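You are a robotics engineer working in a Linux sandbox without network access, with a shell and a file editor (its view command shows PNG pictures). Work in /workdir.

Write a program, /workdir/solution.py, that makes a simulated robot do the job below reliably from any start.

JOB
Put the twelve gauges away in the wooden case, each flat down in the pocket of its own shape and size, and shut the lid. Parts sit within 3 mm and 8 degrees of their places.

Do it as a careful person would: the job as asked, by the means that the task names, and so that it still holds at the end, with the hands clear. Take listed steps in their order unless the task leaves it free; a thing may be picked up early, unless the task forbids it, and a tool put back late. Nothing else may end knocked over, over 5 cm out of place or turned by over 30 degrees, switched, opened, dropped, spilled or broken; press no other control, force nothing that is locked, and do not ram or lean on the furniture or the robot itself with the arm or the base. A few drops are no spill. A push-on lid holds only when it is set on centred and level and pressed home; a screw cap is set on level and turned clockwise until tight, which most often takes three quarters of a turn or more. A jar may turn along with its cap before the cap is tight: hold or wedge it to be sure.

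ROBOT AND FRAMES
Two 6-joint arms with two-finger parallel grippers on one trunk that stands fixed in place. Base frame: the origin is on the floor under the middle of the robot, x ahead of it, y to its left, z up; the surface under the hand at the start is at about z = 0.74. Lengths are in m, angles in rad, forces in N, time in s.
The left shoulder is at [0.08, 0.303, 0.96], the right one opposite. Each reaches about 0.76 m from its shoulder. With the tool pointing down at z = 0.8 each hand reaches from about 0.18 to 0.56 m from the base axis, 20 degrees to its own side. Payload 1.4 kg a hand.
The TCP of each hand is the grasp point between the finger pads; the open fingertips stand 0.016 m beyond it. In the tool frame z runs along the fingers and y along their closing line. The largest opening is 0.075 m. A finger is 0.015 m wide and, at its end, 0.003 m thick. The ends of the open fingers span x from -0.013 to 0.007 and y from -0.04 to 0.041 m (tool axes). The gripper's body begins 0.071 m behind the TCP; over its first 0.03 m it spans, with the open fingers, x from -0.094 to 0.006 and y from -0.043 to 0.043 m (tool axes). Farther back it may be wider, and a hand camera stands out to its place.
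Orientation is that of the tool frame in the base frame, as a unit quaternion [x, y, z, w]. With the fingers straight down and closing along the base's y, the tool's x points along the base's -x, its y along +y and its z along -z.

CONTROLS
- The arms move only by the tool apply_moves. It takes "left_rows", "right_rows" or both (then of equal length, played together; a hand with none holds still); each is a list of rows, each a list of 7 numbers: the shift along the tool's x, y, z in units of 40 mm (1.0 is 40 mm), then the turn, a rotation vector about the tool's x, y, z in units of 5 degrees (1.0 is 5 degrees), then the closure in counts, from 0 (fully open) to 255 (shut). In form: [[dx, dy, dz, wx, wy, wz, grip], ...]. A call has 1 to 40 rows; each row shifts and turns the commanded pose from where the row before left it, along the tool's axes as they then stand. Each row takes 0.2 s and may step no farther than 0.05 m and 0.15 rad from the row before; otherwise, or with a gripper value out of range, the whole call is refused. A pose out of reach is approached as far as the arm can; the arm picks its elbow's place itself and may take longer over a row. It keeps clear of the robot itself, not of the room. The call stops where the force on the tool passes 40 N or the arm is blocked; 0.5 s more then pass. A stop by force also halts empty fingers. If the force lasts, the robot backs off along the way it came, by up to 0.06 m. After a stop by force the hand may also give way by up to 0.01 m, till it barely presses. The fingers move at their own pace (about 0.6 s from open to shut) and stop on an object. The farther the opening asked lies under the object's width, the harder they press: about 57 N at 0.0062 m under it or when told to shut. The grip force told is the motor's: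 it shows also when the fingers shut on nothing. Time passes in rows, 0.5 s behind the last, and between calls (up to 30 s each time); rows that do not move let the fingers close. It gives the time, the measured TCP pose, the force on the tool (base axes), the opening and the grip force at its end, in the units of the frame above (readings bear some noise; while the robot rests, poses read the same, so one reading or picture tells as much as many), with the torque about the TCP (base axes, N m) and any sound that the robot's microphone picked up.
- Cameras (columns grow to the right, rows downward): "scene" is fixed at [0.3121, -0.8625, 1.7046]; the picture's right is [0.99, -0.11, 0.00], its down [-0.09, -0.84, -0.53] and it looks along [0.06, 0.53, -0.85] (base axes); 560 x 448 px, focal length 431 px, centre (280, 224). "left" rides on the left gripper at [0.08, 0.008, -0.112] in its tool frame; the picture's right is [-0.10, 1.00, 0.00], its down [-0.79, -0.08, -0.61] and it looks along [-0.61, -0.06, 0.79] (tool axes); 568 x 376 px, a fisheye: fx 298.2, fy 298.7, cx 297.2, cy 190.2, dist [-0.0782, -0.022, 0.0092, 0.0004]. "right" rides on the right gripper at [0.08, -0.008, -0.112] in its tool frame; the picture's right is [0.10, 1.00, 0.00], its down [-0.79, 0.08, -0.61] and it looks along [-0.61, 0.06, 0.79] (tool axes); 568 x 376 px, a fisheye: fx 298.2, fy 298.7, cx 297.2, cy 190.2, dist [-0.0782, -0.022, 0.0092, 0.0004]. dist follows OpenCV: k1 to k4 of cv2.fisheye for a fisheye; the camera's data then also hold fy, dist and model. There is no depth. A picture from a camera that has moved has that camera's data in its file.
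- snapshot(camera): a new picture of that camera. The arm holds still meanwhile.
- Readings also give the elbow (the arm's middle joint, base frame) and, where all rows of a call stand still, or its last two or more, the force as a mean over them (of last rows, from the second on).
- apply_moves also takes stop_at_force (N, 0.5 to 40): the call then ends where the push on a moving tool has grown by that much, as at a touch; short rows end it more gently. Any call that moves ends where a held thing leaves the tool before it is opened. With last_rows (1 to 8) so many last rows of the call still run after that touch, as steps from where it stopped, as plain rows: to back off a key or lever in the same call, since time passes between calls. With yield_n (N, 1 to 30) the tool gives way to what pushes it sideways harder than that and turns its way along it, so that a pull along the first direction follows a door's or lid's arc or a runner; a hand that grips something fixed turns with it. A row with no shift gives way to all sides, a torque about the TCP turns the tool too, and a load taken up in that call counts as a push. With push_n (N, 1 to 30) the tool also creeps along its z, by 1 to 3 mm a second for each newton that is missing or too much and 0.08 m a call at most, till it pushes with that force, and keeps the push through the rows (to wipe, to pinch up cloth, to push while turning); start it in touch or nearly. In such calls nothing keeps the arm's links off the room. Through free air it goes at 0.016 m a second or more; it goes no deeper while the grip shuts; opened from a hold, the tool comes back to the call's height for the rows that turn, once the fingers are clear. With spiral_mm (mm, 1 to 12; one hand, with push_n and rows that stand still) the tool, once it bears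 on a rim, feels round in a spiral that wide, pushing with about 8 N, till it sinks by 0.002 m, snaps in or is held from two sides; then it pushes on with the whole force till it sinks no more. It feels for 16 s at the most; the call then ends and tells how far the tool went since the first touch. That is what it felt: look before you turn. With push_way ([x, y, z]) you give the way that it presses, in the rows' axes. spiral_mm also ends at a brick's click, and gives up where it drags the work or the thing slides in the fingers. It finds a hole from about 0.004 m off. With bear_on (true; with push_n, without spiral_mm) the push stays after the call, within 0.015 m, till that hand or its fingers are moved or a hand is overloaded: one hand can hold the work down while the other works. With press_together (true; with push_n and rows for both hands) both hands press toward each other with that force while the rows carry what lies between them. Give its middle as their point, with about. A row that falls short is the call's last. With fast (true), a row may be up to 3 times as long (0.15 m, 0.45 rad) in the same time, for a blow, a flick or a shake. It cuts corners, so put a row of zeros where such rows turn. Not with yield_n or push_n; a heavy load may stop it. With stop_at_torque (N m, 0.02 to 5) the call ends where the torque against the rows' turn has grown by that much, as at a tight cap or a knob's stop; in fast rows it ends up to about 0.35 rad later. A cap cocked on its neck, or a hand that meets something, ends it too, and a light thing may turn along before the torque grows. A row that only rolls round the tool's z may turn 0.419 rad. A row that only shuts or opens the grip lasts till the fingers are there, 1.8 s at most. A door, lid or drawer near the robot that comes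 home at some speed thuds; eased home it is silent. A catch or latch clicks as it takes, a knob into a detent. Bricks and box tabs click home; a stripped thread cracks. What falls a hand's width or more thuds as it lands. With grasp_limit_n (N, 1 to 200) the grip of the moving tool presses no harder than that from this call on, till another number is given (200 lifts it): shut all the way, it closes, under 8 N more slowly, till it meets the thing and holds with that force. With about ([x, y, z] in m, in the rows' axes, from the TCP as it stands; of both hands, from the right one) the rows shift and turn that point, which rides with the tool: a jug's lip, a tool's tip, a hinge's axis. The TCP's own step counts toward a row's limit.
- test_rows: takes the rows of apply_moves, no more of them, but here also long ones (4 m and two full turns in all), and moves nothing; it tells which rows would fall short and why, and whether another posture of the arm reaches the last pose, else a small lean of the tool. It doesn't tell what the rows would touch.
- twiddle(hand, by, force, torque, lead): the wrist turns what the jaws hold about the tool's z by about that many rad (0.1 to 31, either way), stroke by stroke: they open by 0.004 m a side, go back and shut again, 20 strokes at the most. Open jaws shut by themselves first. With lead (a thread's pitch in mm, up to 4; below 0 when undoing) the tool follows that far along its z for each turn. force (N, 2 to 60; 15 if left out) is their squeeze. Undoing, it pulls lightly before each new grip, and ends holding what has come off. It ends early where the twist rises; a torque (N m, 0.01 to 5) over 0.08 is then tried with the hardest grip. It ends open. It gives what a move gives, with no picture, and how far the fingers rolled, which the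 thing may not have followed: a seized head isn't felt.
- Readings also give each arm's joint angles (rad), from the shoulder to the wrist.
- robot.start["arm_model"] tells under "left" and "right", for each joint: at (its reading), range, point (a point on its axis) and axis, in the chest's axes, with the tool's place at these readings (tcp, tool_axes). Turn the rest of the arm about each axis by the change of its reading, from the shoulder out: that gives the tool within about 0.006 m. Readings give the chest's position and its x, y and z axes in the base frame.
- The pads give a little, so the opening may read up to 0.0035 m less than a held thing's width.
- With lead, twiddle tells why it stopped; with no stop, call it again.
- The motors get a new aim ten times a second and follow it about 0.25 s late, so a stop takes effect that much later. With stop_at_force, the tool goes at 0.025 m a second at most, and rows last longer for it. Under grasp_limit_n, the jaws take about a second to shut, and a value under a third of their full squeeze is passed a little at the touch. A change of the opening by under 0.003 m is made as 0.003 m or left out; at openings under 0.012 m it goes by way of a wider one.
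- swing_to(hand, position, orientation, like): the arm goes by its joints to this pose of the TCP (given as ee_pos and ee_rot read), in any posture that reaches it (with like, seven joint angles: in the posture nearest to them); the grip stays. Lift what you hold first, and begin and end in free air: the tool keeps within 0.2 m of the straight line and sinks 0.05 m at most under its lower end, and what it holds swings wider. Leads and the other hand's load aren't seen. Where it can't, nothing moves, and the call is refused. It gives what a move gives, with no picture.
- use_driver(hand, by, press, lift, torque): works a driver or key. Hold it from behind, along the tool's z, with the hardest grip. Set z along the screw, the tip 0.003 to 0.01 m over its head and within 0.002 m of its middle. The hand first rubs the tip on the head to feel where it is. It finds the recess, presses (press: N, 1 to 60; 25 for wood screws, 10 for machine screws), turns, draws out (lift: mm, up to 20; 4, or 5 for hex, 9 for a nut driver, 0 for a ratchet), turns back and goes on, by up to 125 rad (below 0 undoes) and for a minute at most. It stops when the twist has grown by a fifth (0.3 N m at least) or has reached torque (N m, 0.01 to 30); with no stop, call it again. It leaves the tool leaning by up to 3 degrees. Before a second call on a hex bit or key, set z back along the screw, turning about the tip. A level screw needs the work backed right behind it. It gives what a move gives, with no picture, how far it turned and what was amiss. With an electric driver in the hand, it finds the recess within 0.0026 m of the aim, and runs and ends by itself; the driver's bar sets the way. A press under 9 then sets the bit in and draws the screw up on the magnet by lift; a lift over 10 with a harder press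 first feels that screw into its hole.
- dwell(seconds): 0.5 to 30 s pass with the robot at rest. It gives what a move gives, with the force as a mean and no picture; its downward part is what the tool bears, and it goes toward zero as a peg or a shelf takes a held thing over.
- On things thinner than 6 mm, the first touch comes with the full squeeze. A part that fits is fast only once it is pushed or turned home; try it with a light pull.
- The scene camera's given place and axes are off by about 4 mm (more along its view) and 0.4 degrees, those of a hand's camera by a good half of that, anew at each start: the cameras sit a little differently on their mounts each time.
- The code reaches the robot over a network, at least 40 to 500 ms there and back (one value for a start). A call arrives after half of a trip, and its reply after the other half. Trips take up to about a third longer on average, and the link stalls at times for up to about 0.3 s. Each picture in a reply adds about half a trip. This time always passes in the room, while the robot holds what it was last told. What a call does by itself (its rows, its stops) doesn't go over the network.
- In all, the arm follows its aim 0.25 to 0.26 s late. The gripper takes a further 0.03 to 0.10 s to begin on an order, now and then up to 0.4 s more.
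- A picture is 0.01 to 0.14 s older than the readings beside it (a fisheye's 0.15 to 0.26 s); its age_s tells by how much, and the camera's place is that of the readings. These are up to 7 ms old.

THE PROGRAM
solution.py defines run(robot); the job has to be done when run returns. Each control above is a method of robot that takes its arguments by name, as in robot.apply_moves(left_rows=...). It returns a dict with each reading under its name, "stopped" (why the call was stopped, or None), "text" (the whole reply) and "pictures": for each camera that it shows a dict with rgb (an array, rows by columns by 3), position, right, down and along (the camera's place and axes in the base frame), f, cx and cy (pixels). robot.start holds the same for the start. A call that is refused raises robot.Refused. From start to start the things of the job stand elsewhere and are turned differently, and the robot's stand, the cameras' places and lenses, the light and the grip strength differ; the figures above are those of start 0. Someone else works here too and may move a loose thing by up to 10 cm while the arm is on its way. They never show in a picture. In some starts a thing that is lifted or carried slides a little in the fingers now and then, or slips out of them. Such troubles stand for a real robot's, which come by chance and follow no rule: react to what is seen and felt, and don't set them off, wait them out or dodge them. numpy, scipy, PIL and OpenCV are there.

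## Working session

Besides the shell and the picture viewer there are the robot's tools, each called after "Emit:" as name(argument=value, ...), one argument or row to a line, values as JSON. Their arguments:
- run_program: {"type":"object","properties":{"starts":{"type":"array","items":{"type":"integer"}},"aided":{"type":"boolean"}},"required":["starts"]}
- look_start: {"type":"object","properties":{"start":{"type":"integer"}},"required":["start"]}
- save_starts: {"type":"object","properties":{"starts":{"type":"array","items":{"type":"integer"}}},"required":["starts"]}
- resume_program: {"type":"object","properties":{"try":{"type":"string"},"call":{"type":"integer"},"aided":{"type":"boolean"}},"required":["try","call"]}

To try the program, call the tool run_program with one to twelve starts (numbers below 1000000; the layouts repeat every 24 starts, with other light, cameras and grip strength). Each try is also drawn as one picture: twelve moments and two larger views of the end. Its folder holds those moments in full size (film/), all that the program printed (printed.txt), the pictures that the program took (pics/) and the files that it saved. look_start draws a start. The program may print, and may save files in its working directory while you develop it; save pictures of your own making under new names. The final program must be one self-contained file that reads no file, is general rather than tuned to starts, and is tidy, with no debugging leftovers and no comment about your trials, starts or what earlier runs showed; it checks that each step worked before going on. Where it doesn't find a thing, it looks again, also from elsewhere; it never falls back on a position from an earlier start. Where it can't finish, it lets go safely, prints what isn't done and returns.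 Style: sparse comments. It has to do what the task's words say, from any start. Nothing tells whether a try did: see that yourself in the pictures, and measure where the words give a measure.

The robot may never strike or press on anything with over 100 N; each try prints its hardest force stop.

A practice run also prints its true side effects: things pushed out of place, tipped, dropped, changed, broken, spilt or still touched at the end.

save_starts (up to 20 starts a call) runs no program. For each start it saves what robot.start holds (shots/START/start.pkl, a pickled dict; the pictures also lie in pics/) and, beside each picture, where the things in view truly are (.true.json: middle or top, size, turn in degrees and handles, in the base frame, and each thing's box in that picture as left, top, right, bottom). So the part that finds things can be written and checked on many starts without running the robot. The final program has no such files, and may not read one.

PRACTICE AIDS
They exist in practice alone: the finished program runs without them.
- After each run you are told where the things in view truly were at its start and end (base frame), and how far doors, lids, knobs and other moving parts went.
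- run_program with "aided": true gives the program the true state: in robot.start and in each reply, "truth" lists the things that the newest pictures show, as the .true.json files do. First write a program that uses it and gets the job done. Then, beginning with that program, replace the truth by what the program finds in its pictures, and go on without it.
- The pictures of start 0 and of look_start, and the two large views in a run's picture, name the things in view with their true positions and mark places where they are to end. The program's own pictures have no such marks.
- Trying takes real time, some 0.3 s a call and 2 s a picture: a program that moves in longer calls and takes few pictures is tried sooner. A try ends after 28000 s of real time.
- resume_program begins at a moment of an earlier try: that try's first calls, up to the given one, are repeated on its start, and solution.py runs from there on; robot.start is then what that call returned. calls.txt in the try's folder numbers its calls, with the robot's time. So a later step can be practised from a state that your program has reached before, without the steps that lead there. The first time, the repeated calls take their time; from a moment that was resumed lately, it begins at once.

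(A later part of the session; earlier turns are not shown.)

Emit:
run_program(
  starts=[312,313,314,315,316,317,318,319,320,321,322,323],
)

```text
start 312: the program ran to its end; ended at 1143 s after 546 calls; force stops 0; side effects: none; picture: runs/030_start312/film.png
truly, at the start (base frame, m): gauge case middle [0.395, -0.385, 0.756], turned 161.0 degrees; long gauge block middle [0.415, -0.064, 0.752], turned -124.0 degrees; medium gauge block middle [0.12, -0.607, 0.752], turned 128.0 degrees; short gauge block middle [0.56, 0.006, 0.752], turned -168.0 degrees; vee block middle [0.108, -0.5, 0.754], turned -165.0 degrees; large ring gauge middle [0.198, -0.547, 0.752], turned -127.0 degrees; medium ring gauge middle [0.524, -0.091, 0.752], turned -133.0 degrees; small ring gauge middle [0.245, -0.63, 0.752], turned -146.0 degrees; hexagon gauge middle [0.48, -0.003, 0.752], turned 150.0 degrees; angle gauge middle [0.309, -0.696, 0.752], turned -56.0 degrees; large master sphere middle [0.708, -0.003, 0.761], turned -1.0 degrees; medium master sphere middle [0.51, -0.138, 0.757], turned -14.0 degrees; small master sphere middle [0.738, -0.181, 0.754], turned -3.0 degrees; gauge case lid middle [0.34, -0.547, 0.863], turned to 112.0 degrees (shut 0.0, open 112.0)
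truly, at the end (base frame, m): gauge case middle [0.394, -0.385, 0.756], turned 161.0 degrees; long gauge block middle [0.518, -0.355, 0.772], turned -19.0 degrees; medium gauge block middle [0.436, -0.328, 0.772], turned 161.0 degrees; short gauge block middle [0.374, -0.307, 0.772], turned 161.0 degrees; vee block middle [0.305, -0.288, 0.774], turned -18.0 degrees; large ring gauge middle [0.502, -0.417, 0.772], turned -7.0 degrees; medium ring gauge middle [0.421, -0.389, 0.772], turned 86.0 degrees; small ring gauge middle [0.353, -0.366, 0.772], turned -120.0 degrees; hexagon gauge middle [0.281, -0.35, 0.779], turned -136.0 degrees; angle gauge middle [0.263, -0.411, 0.772], turned 161.0 degrees; large master sphere middle [0.479, -0.486, 0.78], turned -16.0 degrees; medium master sphere middle [0.406, -0.461, 0.778], turned -30.0 degrees; small master sphere middle [0.338, -0.438, 0.776], turned -65.0 degrees; gauge case lid middle [0.395, -0.385, 0.798], turned to -0.0 degrees (shut 0.0, open 112.0)
truly, parts that move: gauge case lid turns from 0 (shut) to 112 (open) degrees: 112 at the start, -0 to 112 on the way, -0 at the end
Trying again: stopped in row 6 (right hand): the held thing left the tool; the commanded pose is now the measured one
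Trying again: stopped in row 5 (right hand): the held thing left the tool; the commanded pose is now the measured one
All twelve gauges are in their pockets and the lid is shut.

start 313: the program ran to its end; ended at 968 s after 435 calls; force stops 0; side effects: none; picture: runs/030_start313/film.png
truly, at the start (base frame, m): gauge case middle [0.462, 0.073, 0.756], turned -90.0 degrees; long gauge block middle [0.311, 0.181, 0.752], turned 41.0 degrees; medium gauge block middle [0.563, -0.139, 0.752], turned -25.0 degrees; short gauge block middle [0.509, 0.52, 0.752], turned 86.0 degrees; vee block middle [0.389, -0.206, 0.754], turned -105.0 degrees; large ring gauge middle [0.455, -0.334, 0.752], turned -34.0 degrees; medium ring gauge middle [0.372, 0.332, 0.752], turned -133.0 degrees; small ring gauge middle [0.364, -0.376, 0.752], turned -15.0 degrees; hexagon gauge middle [0.507, 0.286, 0.752], turned -163.0 degrees; angle gauge middle [0.33, -0.161, 0.752], turned -67.0 degrees; large master sphere middle [0.345, 0.479, 0.761], turned -143.0 degrees; medium master sphere middle [0.657, 0.231, 0.766], turned -83.0 degrees; small master sphere middle [0.487, 0.37, 0.754], turned 88.0 degrees; sphere rest middle [0.642, 0.291, 0.746], turned -76.0 degrees
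truly, at the end (base frame, m): gauge case middle [0.462, 0.073, 0.756], turned -90.0 degrees; long gauge block middle [0.395, 0.181, 0.772], turned -90.0 degrees; medium gauge block middle [0.394, 0.095, 0.772], turned -89.0 degrees; short gauge block middle [0.393, 0.029, 0.772], turned 90.0 degrees; vee block middle [0.397, -0.043, 0.774], turned -91.0 degrees; large ring gauge middle [0.458, 0.184, 0.772], turned 101.0 degrees; medium ring gauge middle [0.457, 0.099, 0.772], turned 137.0 degrees; small ring gauge middle [0.456, 0.027, 0.772], turned -60.0 degrees; hexagon gauge middle [0.462, -0.043, 0.772], turned -150.0 degrees; angle gauge middle [0.528, -0.043, 0.772], turned -90.0 degrees; large master sphere middle [0.53, 0.186, 0.78], turned 83.0 degrees; medium master sphere middle [0.529, 0.109, 0.778], turned -159.0 degrees; small master sphere middle [0.531, 0.036, 0.776], turned -33.0 degrees; gauge case lid middle [0.461, 0.073, 0.798], turned to -0.0 degrees (shut 0.0, open 112.0)
truly, parts that move: gauge case lid turns from 0 (shut) to 112 (open) degrees: 112 at the start, -0 to 112 on the way, -0 at the end
Trying again: stopped in row 6 (left hand): the held thing left the tool; the commanded pose is now the measured one
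All twelve gauges are in their pockets and the lid is shut.

start 314: the program ran to its end; ended at 1572 s after 675 calls; force stops 0; side effects: none; picture: runs/030_start314/film.png
truly, at the start (base frame, m): gauge case middle [0.575, -0.075, 0.756], turned -171.0 degrees; long gauge block middle [0.326, -0.007, 0.752], turned 119.0 degrees; medium gauge block middle [0.394, -0.381, 0.752], turned 61.0 degrees; short gauge block middle [0.365, 0.097, 0.752], turned 157.0 degrees; vee block middle [0.365, -0.259, 0.754], turned -147.0 degrees; large ring gauge middle [0.483, -0.266, 0.752], turned -101.0 degrees; medium ring gauge middle [0.314, 0.315, 0.752], turned 52.0 degrees; small ring gauge middle [0.451, -0.557, 0.752], turned 95.0 degrees; hexagon gauge middle [0.278, 0.212, 0.752], turned 106.0 degrees; angle gauge middle [0.324, -0.09, 0.752], turned 75.0 degrees; large master sphere middle [0.558, 0.322, 0.761], turned 140.0 degrees; medium master sphere middle [0.42, 0.377, 0.757], turned 36.0 degrees; small master sphere middle [0.665, 0.114, 0.754], turned 130.0 degrees; sphere rest middle [0.48, 0.216, 0.746], turned -90.0 degrees; gauge case lid middle [0.6, -0.244, 0.863], turned to 112.0 degrees (shut 0.0, open 112.0)
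truly, at the end (base frame, m): gauge case middle [0.571, -0.074, 0.756], turned -174.0 degrees; long gauge block middle [0.67, 0.006, 0.772], turned 6.0 degrees; medium gauge block middle [0.585, -0.004, 0.772], turned 6.0 degrees; short gauge block middle [0.518, -0.011, 0.772], turned -174.0 degrees; vee block middle [0.448, -0.023, 0.774], turned -173.0 degrees; large ring gauge middle [0.681, -0.056, 0.772], turned -68.0 degrees; medium ring gauge middle [0.596, -0.067, 0.772], turned -48.0 degrees; small ring gauge middle [0.525, -0.074, 0.772], turned 177.0 degrees; hexagon gauge middle [0.455, -0.087, 0.772], turned -113.0 degrees; angle gauge middle [0.462, -0.152, 0.772], turned -174.0 degrees; large master sphere middle [0.69, -0.128, 0.78], turned 64.0 degrees; medium master sphere middle [0.615, -0.137, 0.778], turned -63.0 degrees; small master sphere middle [0.543, -0.147, 0.776], turned 121.0 degrees; sphere rest middle [0.48, 0.216, 0.746], turned -90.0 degrees
truly, parts that move: gauge case lid turns from 0 (shut) to 112 (open) degrees: 112 at the start, -0 to 112 on the way, -0 at the end
Trying again: stopped in row 8 (right hand): the held thing left the tool; the commanded pose is now the measured one
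All twelve gauges are in their pockets and the lid is shut.

start 315: the program ran to its end; ended at 1290 s after 508 calls; force stops 0; side effects: none; picture: runs/030_start315/film.png
truly, at the start (base frame, m): gauge case middle [0.352, -0.049, 0.756], turned -89.0 degrees; long gauge block middle [0.59, 0.149, 0.752], turned 25.0 degrees; medium gauge block middle [0.37, -0.3, 0.752], turned 118.0 degrees; short gauge block middle [0.404, 0.297, 0.752], turned -103.0 degrees; vee block middle [0.232, -0.315, 0.754], turned -23.0 degrees; large ring gauge middle [0.307, -0.45, 0.752], turned 23.0 degrees; medium ring gauge middle [0.245, 0.419, 0.752], turned -122.0 degrees; small ring gauge middle [0.405, -0.392, 0.752], turned 177.0 degrees; hexagon gauge middle [0.255, 0.233, 0.752], turned -79.0 degrees; angle gauge middle [0.533, -0.154, 0.752], turned -163.0 degrees; large master sphere middle [0.401, 0.207, 0.761], turned 21.0 degrees; medium master sphere middle [0.521, 0.08, 0.757], turned 104.0 degrees; small master sphere middle [0.522, 0.15, 0.754], turned 57.0 degrees; sphere rest middle [0.48, 0.266, 0.746], turned -90.0 degrees; gauge case lid middle [0.523, -0.047, 0.863], turned to 112.0 degrees (shut 0.0, open 112.0)
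truly, at the end (base frame, m): gauge case middle [0.352, -0.049, 0.756], turned -89.0 degrees; long gauge block middle [0.283, 0.058, 0.772], turned 91.0 degrees; medium gauge block middle [0.284, -0.027, 0.772], turned -89.0 degrees; short gauge block middle [0.285, -0.095, 0.772], turned -89.0 degrees; vee block middle [0.29, -0.166, 0.774], turned 90.0 degrees; large ring gauge middle [0.345, 0.063, 0.772], turned 173.0 degrees; medium ring gauge middle [0.347, -0.022, 0.772], turned 93.0 degrees; small ring gauge middle [0.349, -0.095, 0.772], turned -13.0 degrees; hexagon gauge middle [0.354, -0.165, 0.772], turned 91.0 degrees; angle gauge middle [0.42, -0.164, 0.772], turned -89.0 degrees; large master sphere middle [0.42, 0.065, 0.78], turned -83.0 degrees; medium master sphere middle [0.421, -0.011, 0.778], turned -12.0 degrees; small master sphere middle [0.421, -0.083, 0.776], turned -168.0 degrees; sphere rest middle [0.48, 0.265, 0.746], turned -90.0 degrees; gauge case lid middle [0.352, -0.049, 0.798], turned to -0.0 degrees (shut 0.0, open 112.0)
truly, parts that move: gauge case lid turns from 0 (shut) to 112 (open) degrees: 112 at the start, -0 to 112 on the way, -0 at the end
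Trying again: stopped in row 5 (right hand): the held thing left the tool; the commanded pose is now the measured one
All twelve gauges are in their pockets and the lid is shut.

start 316: the program ran to its end; ended at 1308 s after 523 calls; force stops 0; side effects: none; picture: runs/030_start316/film.png
truly, at the start (base frame, m): gauge case middle [0.547, -0.07, 0.756], turned 177.0 degrees; long gauge block middle [0.364, 0.267, 0.752], turned -45.0 degrees; medium gauge block middle [0.319, -0.096, 0.752], turned 10.0 degrees; short gauge block middle [0.469, 0.221, 0.752], turned -94.0 degrees; vee block middle [0.371, -0.353, 0.754], turned 35.0 degrees; large ring gauge middle [0.67, -0.278, 0.752], turned -140.0 degrees; medium ring gauge middle [0.316, 0.178, 0.752], turned -27.0 degrees; small ring gauge middle [0.461, -0.291, 0.752], turned -172.0 degrees; hexagon gauge middle [0.574, 0.19, 0.752], turned 164.0 degrees; angle gauge middle [0.549, -0.347, 0.752], turned -133.0 degrees; large master sphere middle [0.657, 0.148, 0.761], turned 65.0 degrees; medium master sphere middle [0.418, 0.45, 0.757], turned 179.0 degrees; small master sphere middle [0.423, 0.16, 0.754], turned -37.0 degrees; gauge case lid middle [0.538, -0.241, 0.863], turned to 112.0 degrees (shut 0.0, open 112.0); sphere rest middle [0.58, 0.316, 0.746], turned -90.0 degrees
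truly, at the end (base frame, m): gauge case middle [0.547, -0.07, 0.756], turned 177.0 degrees; long gauge block middle [0.659, -0.009, 0.772], turned -3.0 degrees; medium gauge block middle [0.573, -0.003, 0.772], turned -3.0 degrees; short gauge block middle [0.506, 0.0, 0.772], turned -3.0 degrees; vee block middle [0.434, 0.0, 0.774], turned 177.0 degrees; large ring gauge middle [0.66, -0.071, 0.772], turned -124.0 degrees; medium ring gauge middle [0.573, -0.067, 0.772], turned -76.0 degrees; small ring gauge middle [0.502, -0.062, 0.772], turned -86.0 degrees; hexagon gauge middle [0.431, -0.063, 0.772], turned 117.0 degrees; angle gauge middle [0.428, -0.129, 0.772], turned 177.0 degrees; large master sphere middle [0.655, -0.143, 0.78], turned -11.0 degrees; medium master sphere middle [0.581, -0.14, 0.778], turned 91.0 degrees; small master sphere middle [0.508, -0.137, 0.776], turned 19.0 degrees; sphere rest middle [0.58, 0.316, 0.746], turned -90.0 degrees
truly, parts that move: gauge case lid turns from 0 (shut) to 112 (open) degrees: 112 at the start, 0 to 112 on the way, -0 at the end
Trying again: the large ring gauge is not where it was
All twelve gauges are in their pockets and the lid is shut.

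start 317: the program ran to its end; ended at 973 s after 439 calls; force stops 0; side effects: none; picture: runs/030_start317/film.png
truly, at the start (base frame, m): gauge case middle [0.569, 0.0, 0.756], turned -8.0 degrees; long gauge block middle [0.27, 0.262, 0.752], turned 102.0 degrees; medium gauge block middle [0.317, -0.305, 0.752], turned 84.0 degrees; short gauge block middle [0.375, 0.336, 0.752], turned 43.0 degrees; vee block middle [0.309, 0.048, 0.754], turned 21.0 degrees; large ring gauge middle [0.516, -0.223, 0.752], turned -56.0 degrees; medium ring gauge middle [0.308, 0.437, 0.752], turned -41.0 degrees; small ring gauge middle [0.539, -0.303, 0.752], turned 117.0 degrees; hexagon gauge middle [0.399, 0.194, 0.752], turned -93.0 degrees; angle gauge middle [0.292, -0.071, 0.752], turned 49.0 degrees; large master sphere middle [0.657, 0.24, 0.773], turned 123.0 degrees; medium master sphere middle [0.539, 0.423, 0.757], turned 91.0 degrees; small master sphere middle [0.551, 0.335, 0.754], turned 40.0 degrees; gauge case lid middle [0.594, 0.169, 0.863], turned to 112.0 degrees (shut 0.0, open 112.0); sphere rest middle [0.637, 0.236, 0.746], turned -82.0 degrees
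truly, at the end (base frame, m): gauge case middle [0.569, 0.0, 0.756], turned -8.0 degrees; long gauge block middle [0.452, -0.052, 0.772], turned 171.0 degrees; medium gauge block middle [0.537, -0.064, 0.772], turned -9.0 degrees; short gauge block middle [0.603, -0.074, 0.772], turned 171.0 degrees; vee block middle [0.675, -0.08, 0.774], turned -9.0 degrees; large ring gauge middle [0.457, 0.011, 0.772], turned -49.0 degrees; medium ring gauge middle [0.542, -0.001, 0.772], turned -110.0 degrees; small ring gauge middle [0.614, -0.012, 0.772], turned 138.0 degrees; hexagon gauge middle [0.684, -0.017, 0.772], turned -69.0 degrees; angle gauge middle [0.694, 0.047, 0.772], turned -8.0 degrees; large master sphere middle [0.469, 0.084, 0.78], turned 30.0 degrees; medium master sphere middle [0.543, 0.073, 0.778], turned -64.0 degrees; small master sphere middle [0.615, 0.062, 0.776], turned -105.0 degrees
truly, parts that move: gauge case lid turns from 0 (shut) to 112 (open) degrees: 112 at the start, -0 to 112 on the way, -0 at the end
Trying again: the angle gauge is not where it was
All twelve gauges are in their pockets and the lid is shut.

start 318: the program ran to its end; ended at 1150 s after 463 calls; force stops 0; side effects: none; picture: runs/030_start318/film.png
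truly, at the start (base frame, m): gauge case middle [0.395, 0.063, 0.756], turned -99.0 degrees; long gauge block middle [0.42, 0.317, 0.752], turned 89.0 degrees; medium gauge block middle [0.45, -0.315, 0.752], turned 85.0 degrees; short gauge block middle [0.299, 0.558, 0.752], turned 132.0 degrees; vee block middle [0.251, -0.246, 0.754], turned -178.0 degrees; large ring gauge middle [0.575, -0.106, 0.752], turned 171.0 degrees; medium ring gauge middle [0.527, 0.497, 0.752], turned 4.0 degrees; small ring gauge middle [0.338, -0.297, 0.752], turned 28.0 degrees; hexagon gauge middle [0.283, 0.43, 0.752], turned -128.0 degrees; angle gauge middle [0.271, -0.172, 0.752], turned 41.0 degrees; large master sphere middle [0.349, 0.452, 0.761], turned 92.0 degrees; medium master sphere middle [0.43, 0.507, 0.757], turned 116.0 degrees; small master sphere middle [0.59, 0.374, 0.754], turned -64.0 degrees; sphere rest middle [0.48, 0.366, 0.746], turned -90.0 degrees
truly, at the end (base frame, m): gauge case middle [0.395, 0.062, 0.756], turned -99.0 degrees; long gauge block middle [0.343, 0.179, 0.772], turned 81.0 degrees; medium gauge block middle [0.331, 0.094, 0.772], turned 81.0 degrees; short gauge block middle [0.321, 0.028, 0.772], turned 82.0 degrees; vee block middle [0.314, -0.043, 0.774], turned -98.0 degrees; large ring gauge middle [0.407, 0.174, 0.772], turned 117.0 degrees; medium ring gauge middle [0.394, 0.089, 0.772], turned 174.0 degrees; small ring gauge middle [0.384, 0.018, 0.772], turned 139.0 degrees; hexagon gauge middle [0.378, -0.052, 0.772], turned 82.0 degrees; angle gauge middle [0.444, -0.062, 0.772], turned -99.0 degrees; large master sphere middle [0.478, 0.164, 0.78], turned -52.0 degrees; medium master sphere middle [0.467, 0.088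, 0.778], turned -28.0 degrees; small master sphere middle [0.458, 0.017, 0.776], turned 47.0 degrees; sphere rest middle [0.48, 0.366, 0.746], turned -90.0 degrees; gauge case lid middle [0.395, 0.063, 0.798], turned to -0.0 degrees (shut 0.0, open 112.0)
truly, parts that move: gauge case lid turns from 0 (shut) to 112 (open) degrees: 112 at the start, -0 to 112 on the way, -0 at the end
All twelve gauges are in their pockets and the lid is shut.

start 319: the program ran to its end; ended at 727 s after 354 calls; force stops 0; side effects: none; picture: runs/030_start319/film.png
truly, at the start (base frame, m): gauge case middle [0.464, -0.075, 0.756], turned -100.0 degrees; long gauge block middle [0.325, 0.137, 0.752], turned -180.0 degrees; medium gauge block middle [0.518, -0.353, 0.752], turned -168.0 degrees; short gauge block middle [0.442, 0.383, 0.752], turned -101.0 degrees; vee block middle [0.262, -0.022, 0.754], turned 54.0 degrees; large ring gauge middle [0.402, -0.334, 0.752], turned 39.0 degrees; medium ring gauge middle [0.375, 0.253, 0.752], turned 41.0 degrees; small ring gauge middle [0.288, -0.414, 0.752], turned -58.0 degrees; hexagon gauge middle [0.297, 0.218, 0.752], turned 113.0 degrees; angle gauge middle [0.26, -0.232, 0.752], turned 20.0 degrees; large master sphere middle [0.369, 0.377, 0.761], turned 93.0 degrees; medium master sphere middle [0.224, 0.255, 0.757], turned -33.0 degrees; small master sphere middle [0.311, 0.333, 0.754], turned -107.0 degrees; sphere rest middle [0.48, 0.216, 0.746], turned -90.0 degrees
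truly, at the end (base frame, m): gauge case middle [0.464, -0.075, 0.756], turned -100.0 degrees; long gauge block middle [0.417, 0.044, 0.772], turned 80.0 degrees; medium gauge block middle [0.401, -0.041, 0.772], turned -101.0 degrees; short gauge block middle [0.389, -0.107, 0.772], turned -101.0 degrees; vee block middle [0.38, -0.177, 0.774], turned 80.0 degrees; large ring gauge middle [0.479, 0.036, 0.772], turned -32.0 degrees; medium ring gauge middle [0.464, -0.048, 0.772], turned 120.0 degrees; small ring gauge middle [0.45, -0.12, 0.772], turned 52.0 degrees; hexagon gauge middle [0.442, -0.189, 0.772], turned 139.0 degrees; angle gauge middle [0.507, -0.201, 0.772], turned -100.0 degrees; large master sphere middle [0.55, 0.023, 0.78], turned 53.0 degrees; medium master sphere middle [0.538, -0.053, 0.778], turned -74.0 degrees; small master sphere middle [0.525, -0.123, 0.776], turned -159.0 degrees; sphere rest middle [0.48, 0.216, 0.746], turned -90.0 degrees; gauge case lid middle [0.463, -0.075, 0.798], turned to -0.0 degrees (shut 0.0, open 112.0)
truly, parts that move: gauge case lid turns from 0 (shut) to 112 (open) degrees: 112 at the start, -0 to 112 on the way, -0 at the end
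Trying again: the angle gauge is not where it was
All twelve gauges are in their pockets and the lid is shut.

start 320: the program ran to its end; ended at 1254 s after 546 calls; force stops 0; side effects: none; picture: runs/030_start320/film.png
truly, at the start (base frame, m): gauge case middle [0.441, -0.092, 0.756], turned -171.0 degrees; long gauge block middle [0.65, 0.174, 0.752], turned 67.0 degrees; medium gauge block middle [0.451, -0.42, 0.752], turned 15.0 degrees; short gauge block middle [0.338, 0.274, 0.752], turned -168.0 degrees; vee block middle [0.665, -0.287, 0.754], turned 16.0 degrees; large ring gauge middle [0.467, -0.315, 0.752], turned 160.0 degrees; medium ring gauge middle [0.337, 0.211, 0.752], turned -163.0 degrees; small ring gauge middle [0.353, -0.322, 0.752], turned 29.0 degrees; hexagon gauge middle [0.653, 0.353, 0.752], turned -73.0 degrees; angle gauge middle [0.643, -0.371, 0.752], turned 22.0 degrees; large master sphere middle [0.453, 0.441, 0.761], turned -109.0 degrees; medium master sphere middle [0.273, 0.384, 0.757], turned -145.0 degrees; small master sphere middle [0.385, 0.367, 0.754], turned 91.0 degrees; gauge case lid middle [0.468, -0.261, 0.863], turned to 112.0 degrees (shut 0.0, open 112.0); sphere rest middle [0.53, 0.266, 0.746], turned -90.0 degrees
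truly, at the end (base frame, m): gauge case middle [0.442, -0.092, 0.756], turned -171.0 degrees; long gauge block middle [0.538, -0.009, 0.772], turned 9.0 degrees; medium gauge block middle [0.453, -0.021, 0.772], turned 8.0 degrees; short gauge block middle [0.387, -0.031, 0.772], turned -171.0 degrees; vee block middle [0.317, -0.047, 0.774], turned 9.0 degrees; large ring gauge middle [0.551, -0.07, 0.772], turned -176.0 degrees; medium ring gauge middle [0.467, -0.083, 0.772], turned -78.0 degrees; small ring gauge middle [0.396, -0.094, 0.772], turned 23.0 degrees; hexagon gauge middle [0.327, -0.11, 0.772], turned -171.0 degrees; angle gauge middle [0.337, -0.174, 0.772], turned -171.0 degrees; large master sphere middle [0.563, -0.143, 0.78], turned -146.0 degrees; medium master sphere middle [0.488, -0.155, 0.778], turned 162.0 degrees; small master sphere middle [0.416, -0.166, 0.776], turned 135.0 degrees; sphere rest middle [0.53, 0.266, 0.746], turned -90.0 degrees; gauge case lid middle [0.441, -0.091, 0.798], turned to -0.0 degrees (shut 0.0, open 112.0)
truly, parts that move: gauge case lid turns from 0 (shut) to 112 (open) degrees: 112 at the start, -0 to 112 on the way, -0 at the end
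Trying again: stopped in row 6 (left hand): the held thing left the tool; the commanded pose is now the measured one
Trying again: stopped in row 5 (right hand): the held thing left the tool; the commanded pose is now the measured one
Trying again: stopped in row 7 (right hand): the held thing left the tool; the commanded pose is now the measured one
All twelve gauges are in their pockets and the lid is shut.

start 321: the program ran to its end; ended at 858 s after 387 calls; force stops 0; side effects: none; picture: runs/030_start321/film.png
truly, at the start (base frame, m): gauge case middle [0.49, -0.124, 0.756], turned -104.0 degrees; long gauge block middle [0.239, 0.025, 0.752], turned 116.0 degrees; medium gauge block middle [0.196, -0.256, 0.752], turned -78.0 degrees; short gauge block middle [0.177, 0.17, 0.752], turned 96.0 degrees; vee block middle [0.213, -0.052, 0.754], turned -146.0 degrees; large ring gauge middle [0.266, -0.541, 0.752], turned -71.0 degrees; medium ring gauge middle [0.243, 0.19, 0.752], turned -110.0 degrees; small ring gauge middle [0.24, -0.437, 0.752], turned 29.0 degrees; hexagon gauge middle [0.55, 0.162, 0.752], turned 130.0 degrees; angle gauge middle [0.394, -0.424, 0.752], turned -7.0 degrees; large master sphere middle [0.341, 0.197, 0.761], turned -41.0 degrees; medium master sphere middle [0.503, 0.267, 0.757], turned 136.0 degrees; small master sphere middle [0.225, 0.295, 0.754], turned 17.0 degrees; sphere rest middle [0.43, 0.216, 0.746], turned -90.0 degrees; gauge case lid middle [0.656, -0.167, 0.863], turned to 112.0 degrees (shut 0.0, open 112.0)
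truly, at the end (base frame, m): gauge case middle [0.49, -0.124, 0.756], turned -104.0 degrees; long gauge block middle [0.451, -0.002, 0.772], turned -105.0 degrees; medium gauge block middle [0.43, -0.085, 0.772], turned -105.0 degrees; short gauge block middle [0.413, -0.15, 0.772], turned 75.0 degrees; vee block middle [0.399, -0.221, 0.774], turned -104.0 degrees; large ring gauge middle [0.514, -0.014, 0.772], turned -105.0 degrees; medium ring gauge middle [0.491, -0.098, 0.772], turned 26.0 degrees; small ring gauge middle [0.474, -0.166, 0.772], turned 154.0 degrees; hexagon gauge middle [0.461, -0.236, 0.772], turned 136.0 degrees; angle gauge middle [0.525, -0.252, 0.772], turned -104.0 degrees; large master sphere middle [0.585, -0.033, 0.78], turned -69.0 degrees; medium master sphere middle [0.566, -0.107, 0.778], turned 74.0 degrees; small master sphere middle [0.546, -0.175, 0.776], turned -4.0 degrees; sphere rest middle [0.43, 0.216, 0.746], turned -90.0 degrees; gauge case lid middle [0.489, -0.124, 0.798], turned to -0.0 degrees (shut 0.0, open 112.0)
truly, parts that move: gauge case lid turns from 0 (shut) to 112 (open) degrees: 112 at the start, -0 to 112 on the way, -0 at the end
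All twelve gauges are in their pockets and the lid is shut.

start 322: the program ran to its end; ended at 835 s after 368 calls; force stops 0; side effects: none; picture: runs/030_start322/film.png
truly, at the start (base frame, m): gauge case middle [0.338, 0.145, 0.756], turned -85.0 degrees; long gauge block middle [0.554, 0.467, 0.752], turned 94.0 degrees; medium gauge block middle [0.463, -0.112, 0.752], turned -159.0 degrees; short gauge block middle [0.326, 0.616, 0.752], turned 169.0 degrees; vee block middle [0.327, -0.107, 0.754], turned 47.0 degrees; large ring gauge middle [0.235, -0.109, 0.752], turned 39.0 degrees; medium ring gauge middle [0.207, 0.367, 0.752], turned -124.0 degrees; small ring gauge middle [0.35, -0.208, 0.752], turned 127.0 degrees; hexagon gauge middle [0.192, 0.554, 0.752], turned -25.0 degrees; angle gauge middle [0.465, -0.267, 0.752], turned -84.0 degrees; large master sphere middle [0.308, 0.464, 0.761], turned -160.0 degrees; medium master sphere middle [0.482, 0.595, 0.757], turned 71.0 degrees; small master sphere middle [0.622, 0.302, 0.754], turned 154.0 degrees; sphere rest middle [0.43, 0.466, 0.746], turned -90.0 degrees; gauge case lid middle [0.508, 0.161, 0.863], turned to 112.0 degrees (shut 0.0, open 112.0)
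truly, at the end (base frame, m): gauge case middle [0.338, 0.145, 0.756], turned -85.0 degrees; long gauge block middle [0.259, 0.246, 0.772], turned 95.0 degrees; medium gauge block middle [0.267, 0.16, 0.772], turned -85.0 degrees; short gauge block middle [0.275, 0.094, 0.772], turned 96.0 degrees; vee block middle [0.285, 0.022, 0.774], turned 96.0 degrees; large ring gauge middle [0.321, 0.256, 0.772], turned -1.0 degrees; medium ring gauge middle [0.33, 0.17, 0.772], turned -179.0 degrees; small ring gauge middle [0.337, 0.098, 0.772], turned -107.0 degrees; hexagon gauge middle [0.349, 0.029, 0.772], turned -144.0 degrees; angle gauge middle [0.415, 0.036, 0.772], turned -84.0 degrees; large master sphere middle [0.395, 0.263, 0.78], turned 71.0 degrees; medium master sphere middle [0.402, 0.187, 0.778], turned -55.0 degrees; small master sphere middle [0.409, 0.116, 0.776], turned -66.0 degrees; gauge case lid middle [0.337, 0.145, 0.798], turned to -0.0 degrees (shut 0.0, open 112.0); sphere rest middle [0.43, 0.466, 0.746], turned -90.0 degrees
truly, parts that move: gauge case lid turns from 0 (shut) to 112 (open) degrees: 112 at the start, -0 to 112 on the way, -0 at the end
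All twelve gauges are in their pockets and the lid is shut.

start 323: the program ran to its end; ended at 995 s after 425 calls; force stops 0; side effects: none; picture: runs/030_start323/film.png
truly, at the start (base frame, m): gauge case middle [0.381, -0.102, 0.756], turned -83.0 degrees; long gauge block middle [0.289, 0.244, 0.752], turned 114.0 degrees; medium gauge block middle [0.348, -0.336, 0.752], turned 51.0 degrees; short gauge block middle [0.408, 0.12, 0.752], turned -175.0 degrees; vee block middle [0.404, -0.443, 0.754], turned 32.0 degrees; large ring gauge middle [0.672, -0.369, 0.752], turned -88.0 degrees; medium ring gauge middle [0.416, 0.233, 0.752], turned 53.0 degrees; small ring gauge middle [0.582, -0.152, 0.752], turned 16.0 degrees; hexagon gauge middle [0.636, 0.286, 0.752], turned 178.0 degrees; angle gauge middle [0.274, -0.393, 0.752], turned -93.0 degrees; large master sphere middle [0.294, 0.128, 0.761], turned -74.0 degrees; medium master sphere middle [0.616, 0.034, 0.757], turned -153.0 degrees; small master sphere middle [0.476, 0.338, 0.754], turned -72.0 degrees; gauge case lid middle [0.551, -0.082, 0.863], turned to 112.0 degrees (shut 0.0, open 112.0); sphere rest middle [0.53, 0.216, 0.746], turned -90.0 degrees
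truly, at the end (base frame, m): gauge case middle [0.381, -0.101, 0.756], turned -83.0 degrees; long gauge block middle [0.3, -0.002, 0.772], turned 97.0 degrees; medium gauge block middle [0.311, -0.087, 0.772], turned 97.0 degrees; short gauge block middle [0.319, -0.154, 0.772], turned 97.0 degrees; vee block middle [0.331, -0.224, 0.774], turned 97.0 degrees; large ring gauge middle [0.362, 0.01, 0.772], turned -37.0 degrees; medium ring gauge middle [0.373, -0.076, 0.772], turned -76.0 degrees; small ring gauge middle [0.381, -0.148, 0.772], turned 157.0 degrees; hexagon gauge middle [0.395, -0.217, 0.772], turned 157.0 degrees; angle gauge middle [0.46, -0.209, 0.772], turned -83.0 degrees; large master sphere middle [0.436, 0.017, 0.78], turned -142.0 degrees; medium master sphere middle [0.444, -0.057, 0.778], turned 114.0 degrees; small master sphere middle [0.452, -0.129, 0.776], turned 112.0 degrees; gauge case lid middle [0.38, -0.102, 0.798], turned to -0.0 degrees (shut 0.0, open 112.0); sphere rest middle [0.53, 0.216, 0.746], turned -90.0 degrees
truly, parts that move: gauge case lid turns from 0 (shut) to 112 (open) degrees: 112 at the start, -0 to 112 on the way, -0 at the end
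All twelve gauges are in their pockets and the lid is shut.
```

```bash
cd /workdir && ls runs/030_start312 runs/030_start312/film | head -40; ls runs/030_start312/pics | wc -l; head -c 1500 runs/030_start312/calls.txt; wc -l src/*.py
```

```text
runs/030_start312:
calls.txt
film
film.png
pics
printed.txt
solution.py

runs/030_start312/film:
00_0s.png
01_41s.png
02_87s.png
03_141s.png
04_210s.png
05_279s.png
06_394s.png
07_552s.png
08_733s.png
09_901s.png
10_1060s.png
11_1143s.png
266
1 0.9 s swing_to
2 1.7 s swing_to
3 12.2 s apply_moves
4 16.4 s apply_moves
5 16.4 s snapshot
6 22.9 s apply_moves
7 24.0 s dwell
8 24.1 s snapshot
9 29.9 s apply_moves
10 31.0 s dwell
11 32.1 s dwell
12 32.2 s snapshot
13 35.5 s apply_moves
14 36.6 s dwell
15 36.7 s snapshot
16 40.3 s apply_moves
17 41.4 s dwell
18 42.5 s dwell
19 42.6 s snapshot
20 50.0 s apply_moves
21 51.1 s dwell
22 51.4 s snapshot
23 55.6 s apply_moves
24 56.7 s dwell
25 56.8 s snapshot
26 60.4 s apply_moves
27 61.5 s dwell
28 62.7 s dwell
29 62.8 s snapshot
30 69.1 s apply_moves
31 70.2 s dwell
32 70.3 s snapshot
33 74.4 s apply_moves
34 75.5 s dwell
35 75.6 s snapshot
36 86.6 s apply_moves
37 87.7 s dwell
38 87.8 s snapshot
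39 92.4 s apply_moves
40 93.5 s dwell
41 93.6 s snapshot
42 95.7 s apply_moves
43 104.3 s apply_moves
44 105.3 s apply_moves
45 106.4 s dwell
46 107.5 s dwell
47 108.3 s swing_to
48 109.7 s apply_moves
49 112.1 s apply_moves
50 112.2 s snapshot
51 114.2 s dwell
52 114.3 s snapshot
53 120.3 s apply_moves
54 120.4 s snapshot
55 127.9 s apply_moves
56 129.0 s dwell
57 129.1 s snapshot
58 131.9 s apply_moves
59 133.0 s dwell
60 133.1 s snapshot
61 141.4 s apply_moves
62 142.5 s dwell
63 142.6 s snapshot
64 148.1 s apply_moves
65 149.2 s dwell
66 150.3 s dwell
67 150.4 s snapshot
68 151.9 s apply_moves
69 154.0 s apply_moves
70 157.2 s apply_moves
71 158.0 s swing_to
72 158.8 s swing_to
73 161.2 s apply_moves
74 162.3 s dwell
75 162.4 s snapshot
76 176.2 s apply_moves
77 177.2 s dwell
7   202 src/a_geometry.py
   165 src/b_kinematics.py
   144 src/c_belief.py
   358 src/d_vision.py
   158 src/d_vision2.py
   391 src/e_scene.py
   246 src/f_arm.py
   436 src/g_handling.py
   267 src/h_case.py
   341 src/i_job.py
  2708 total
```

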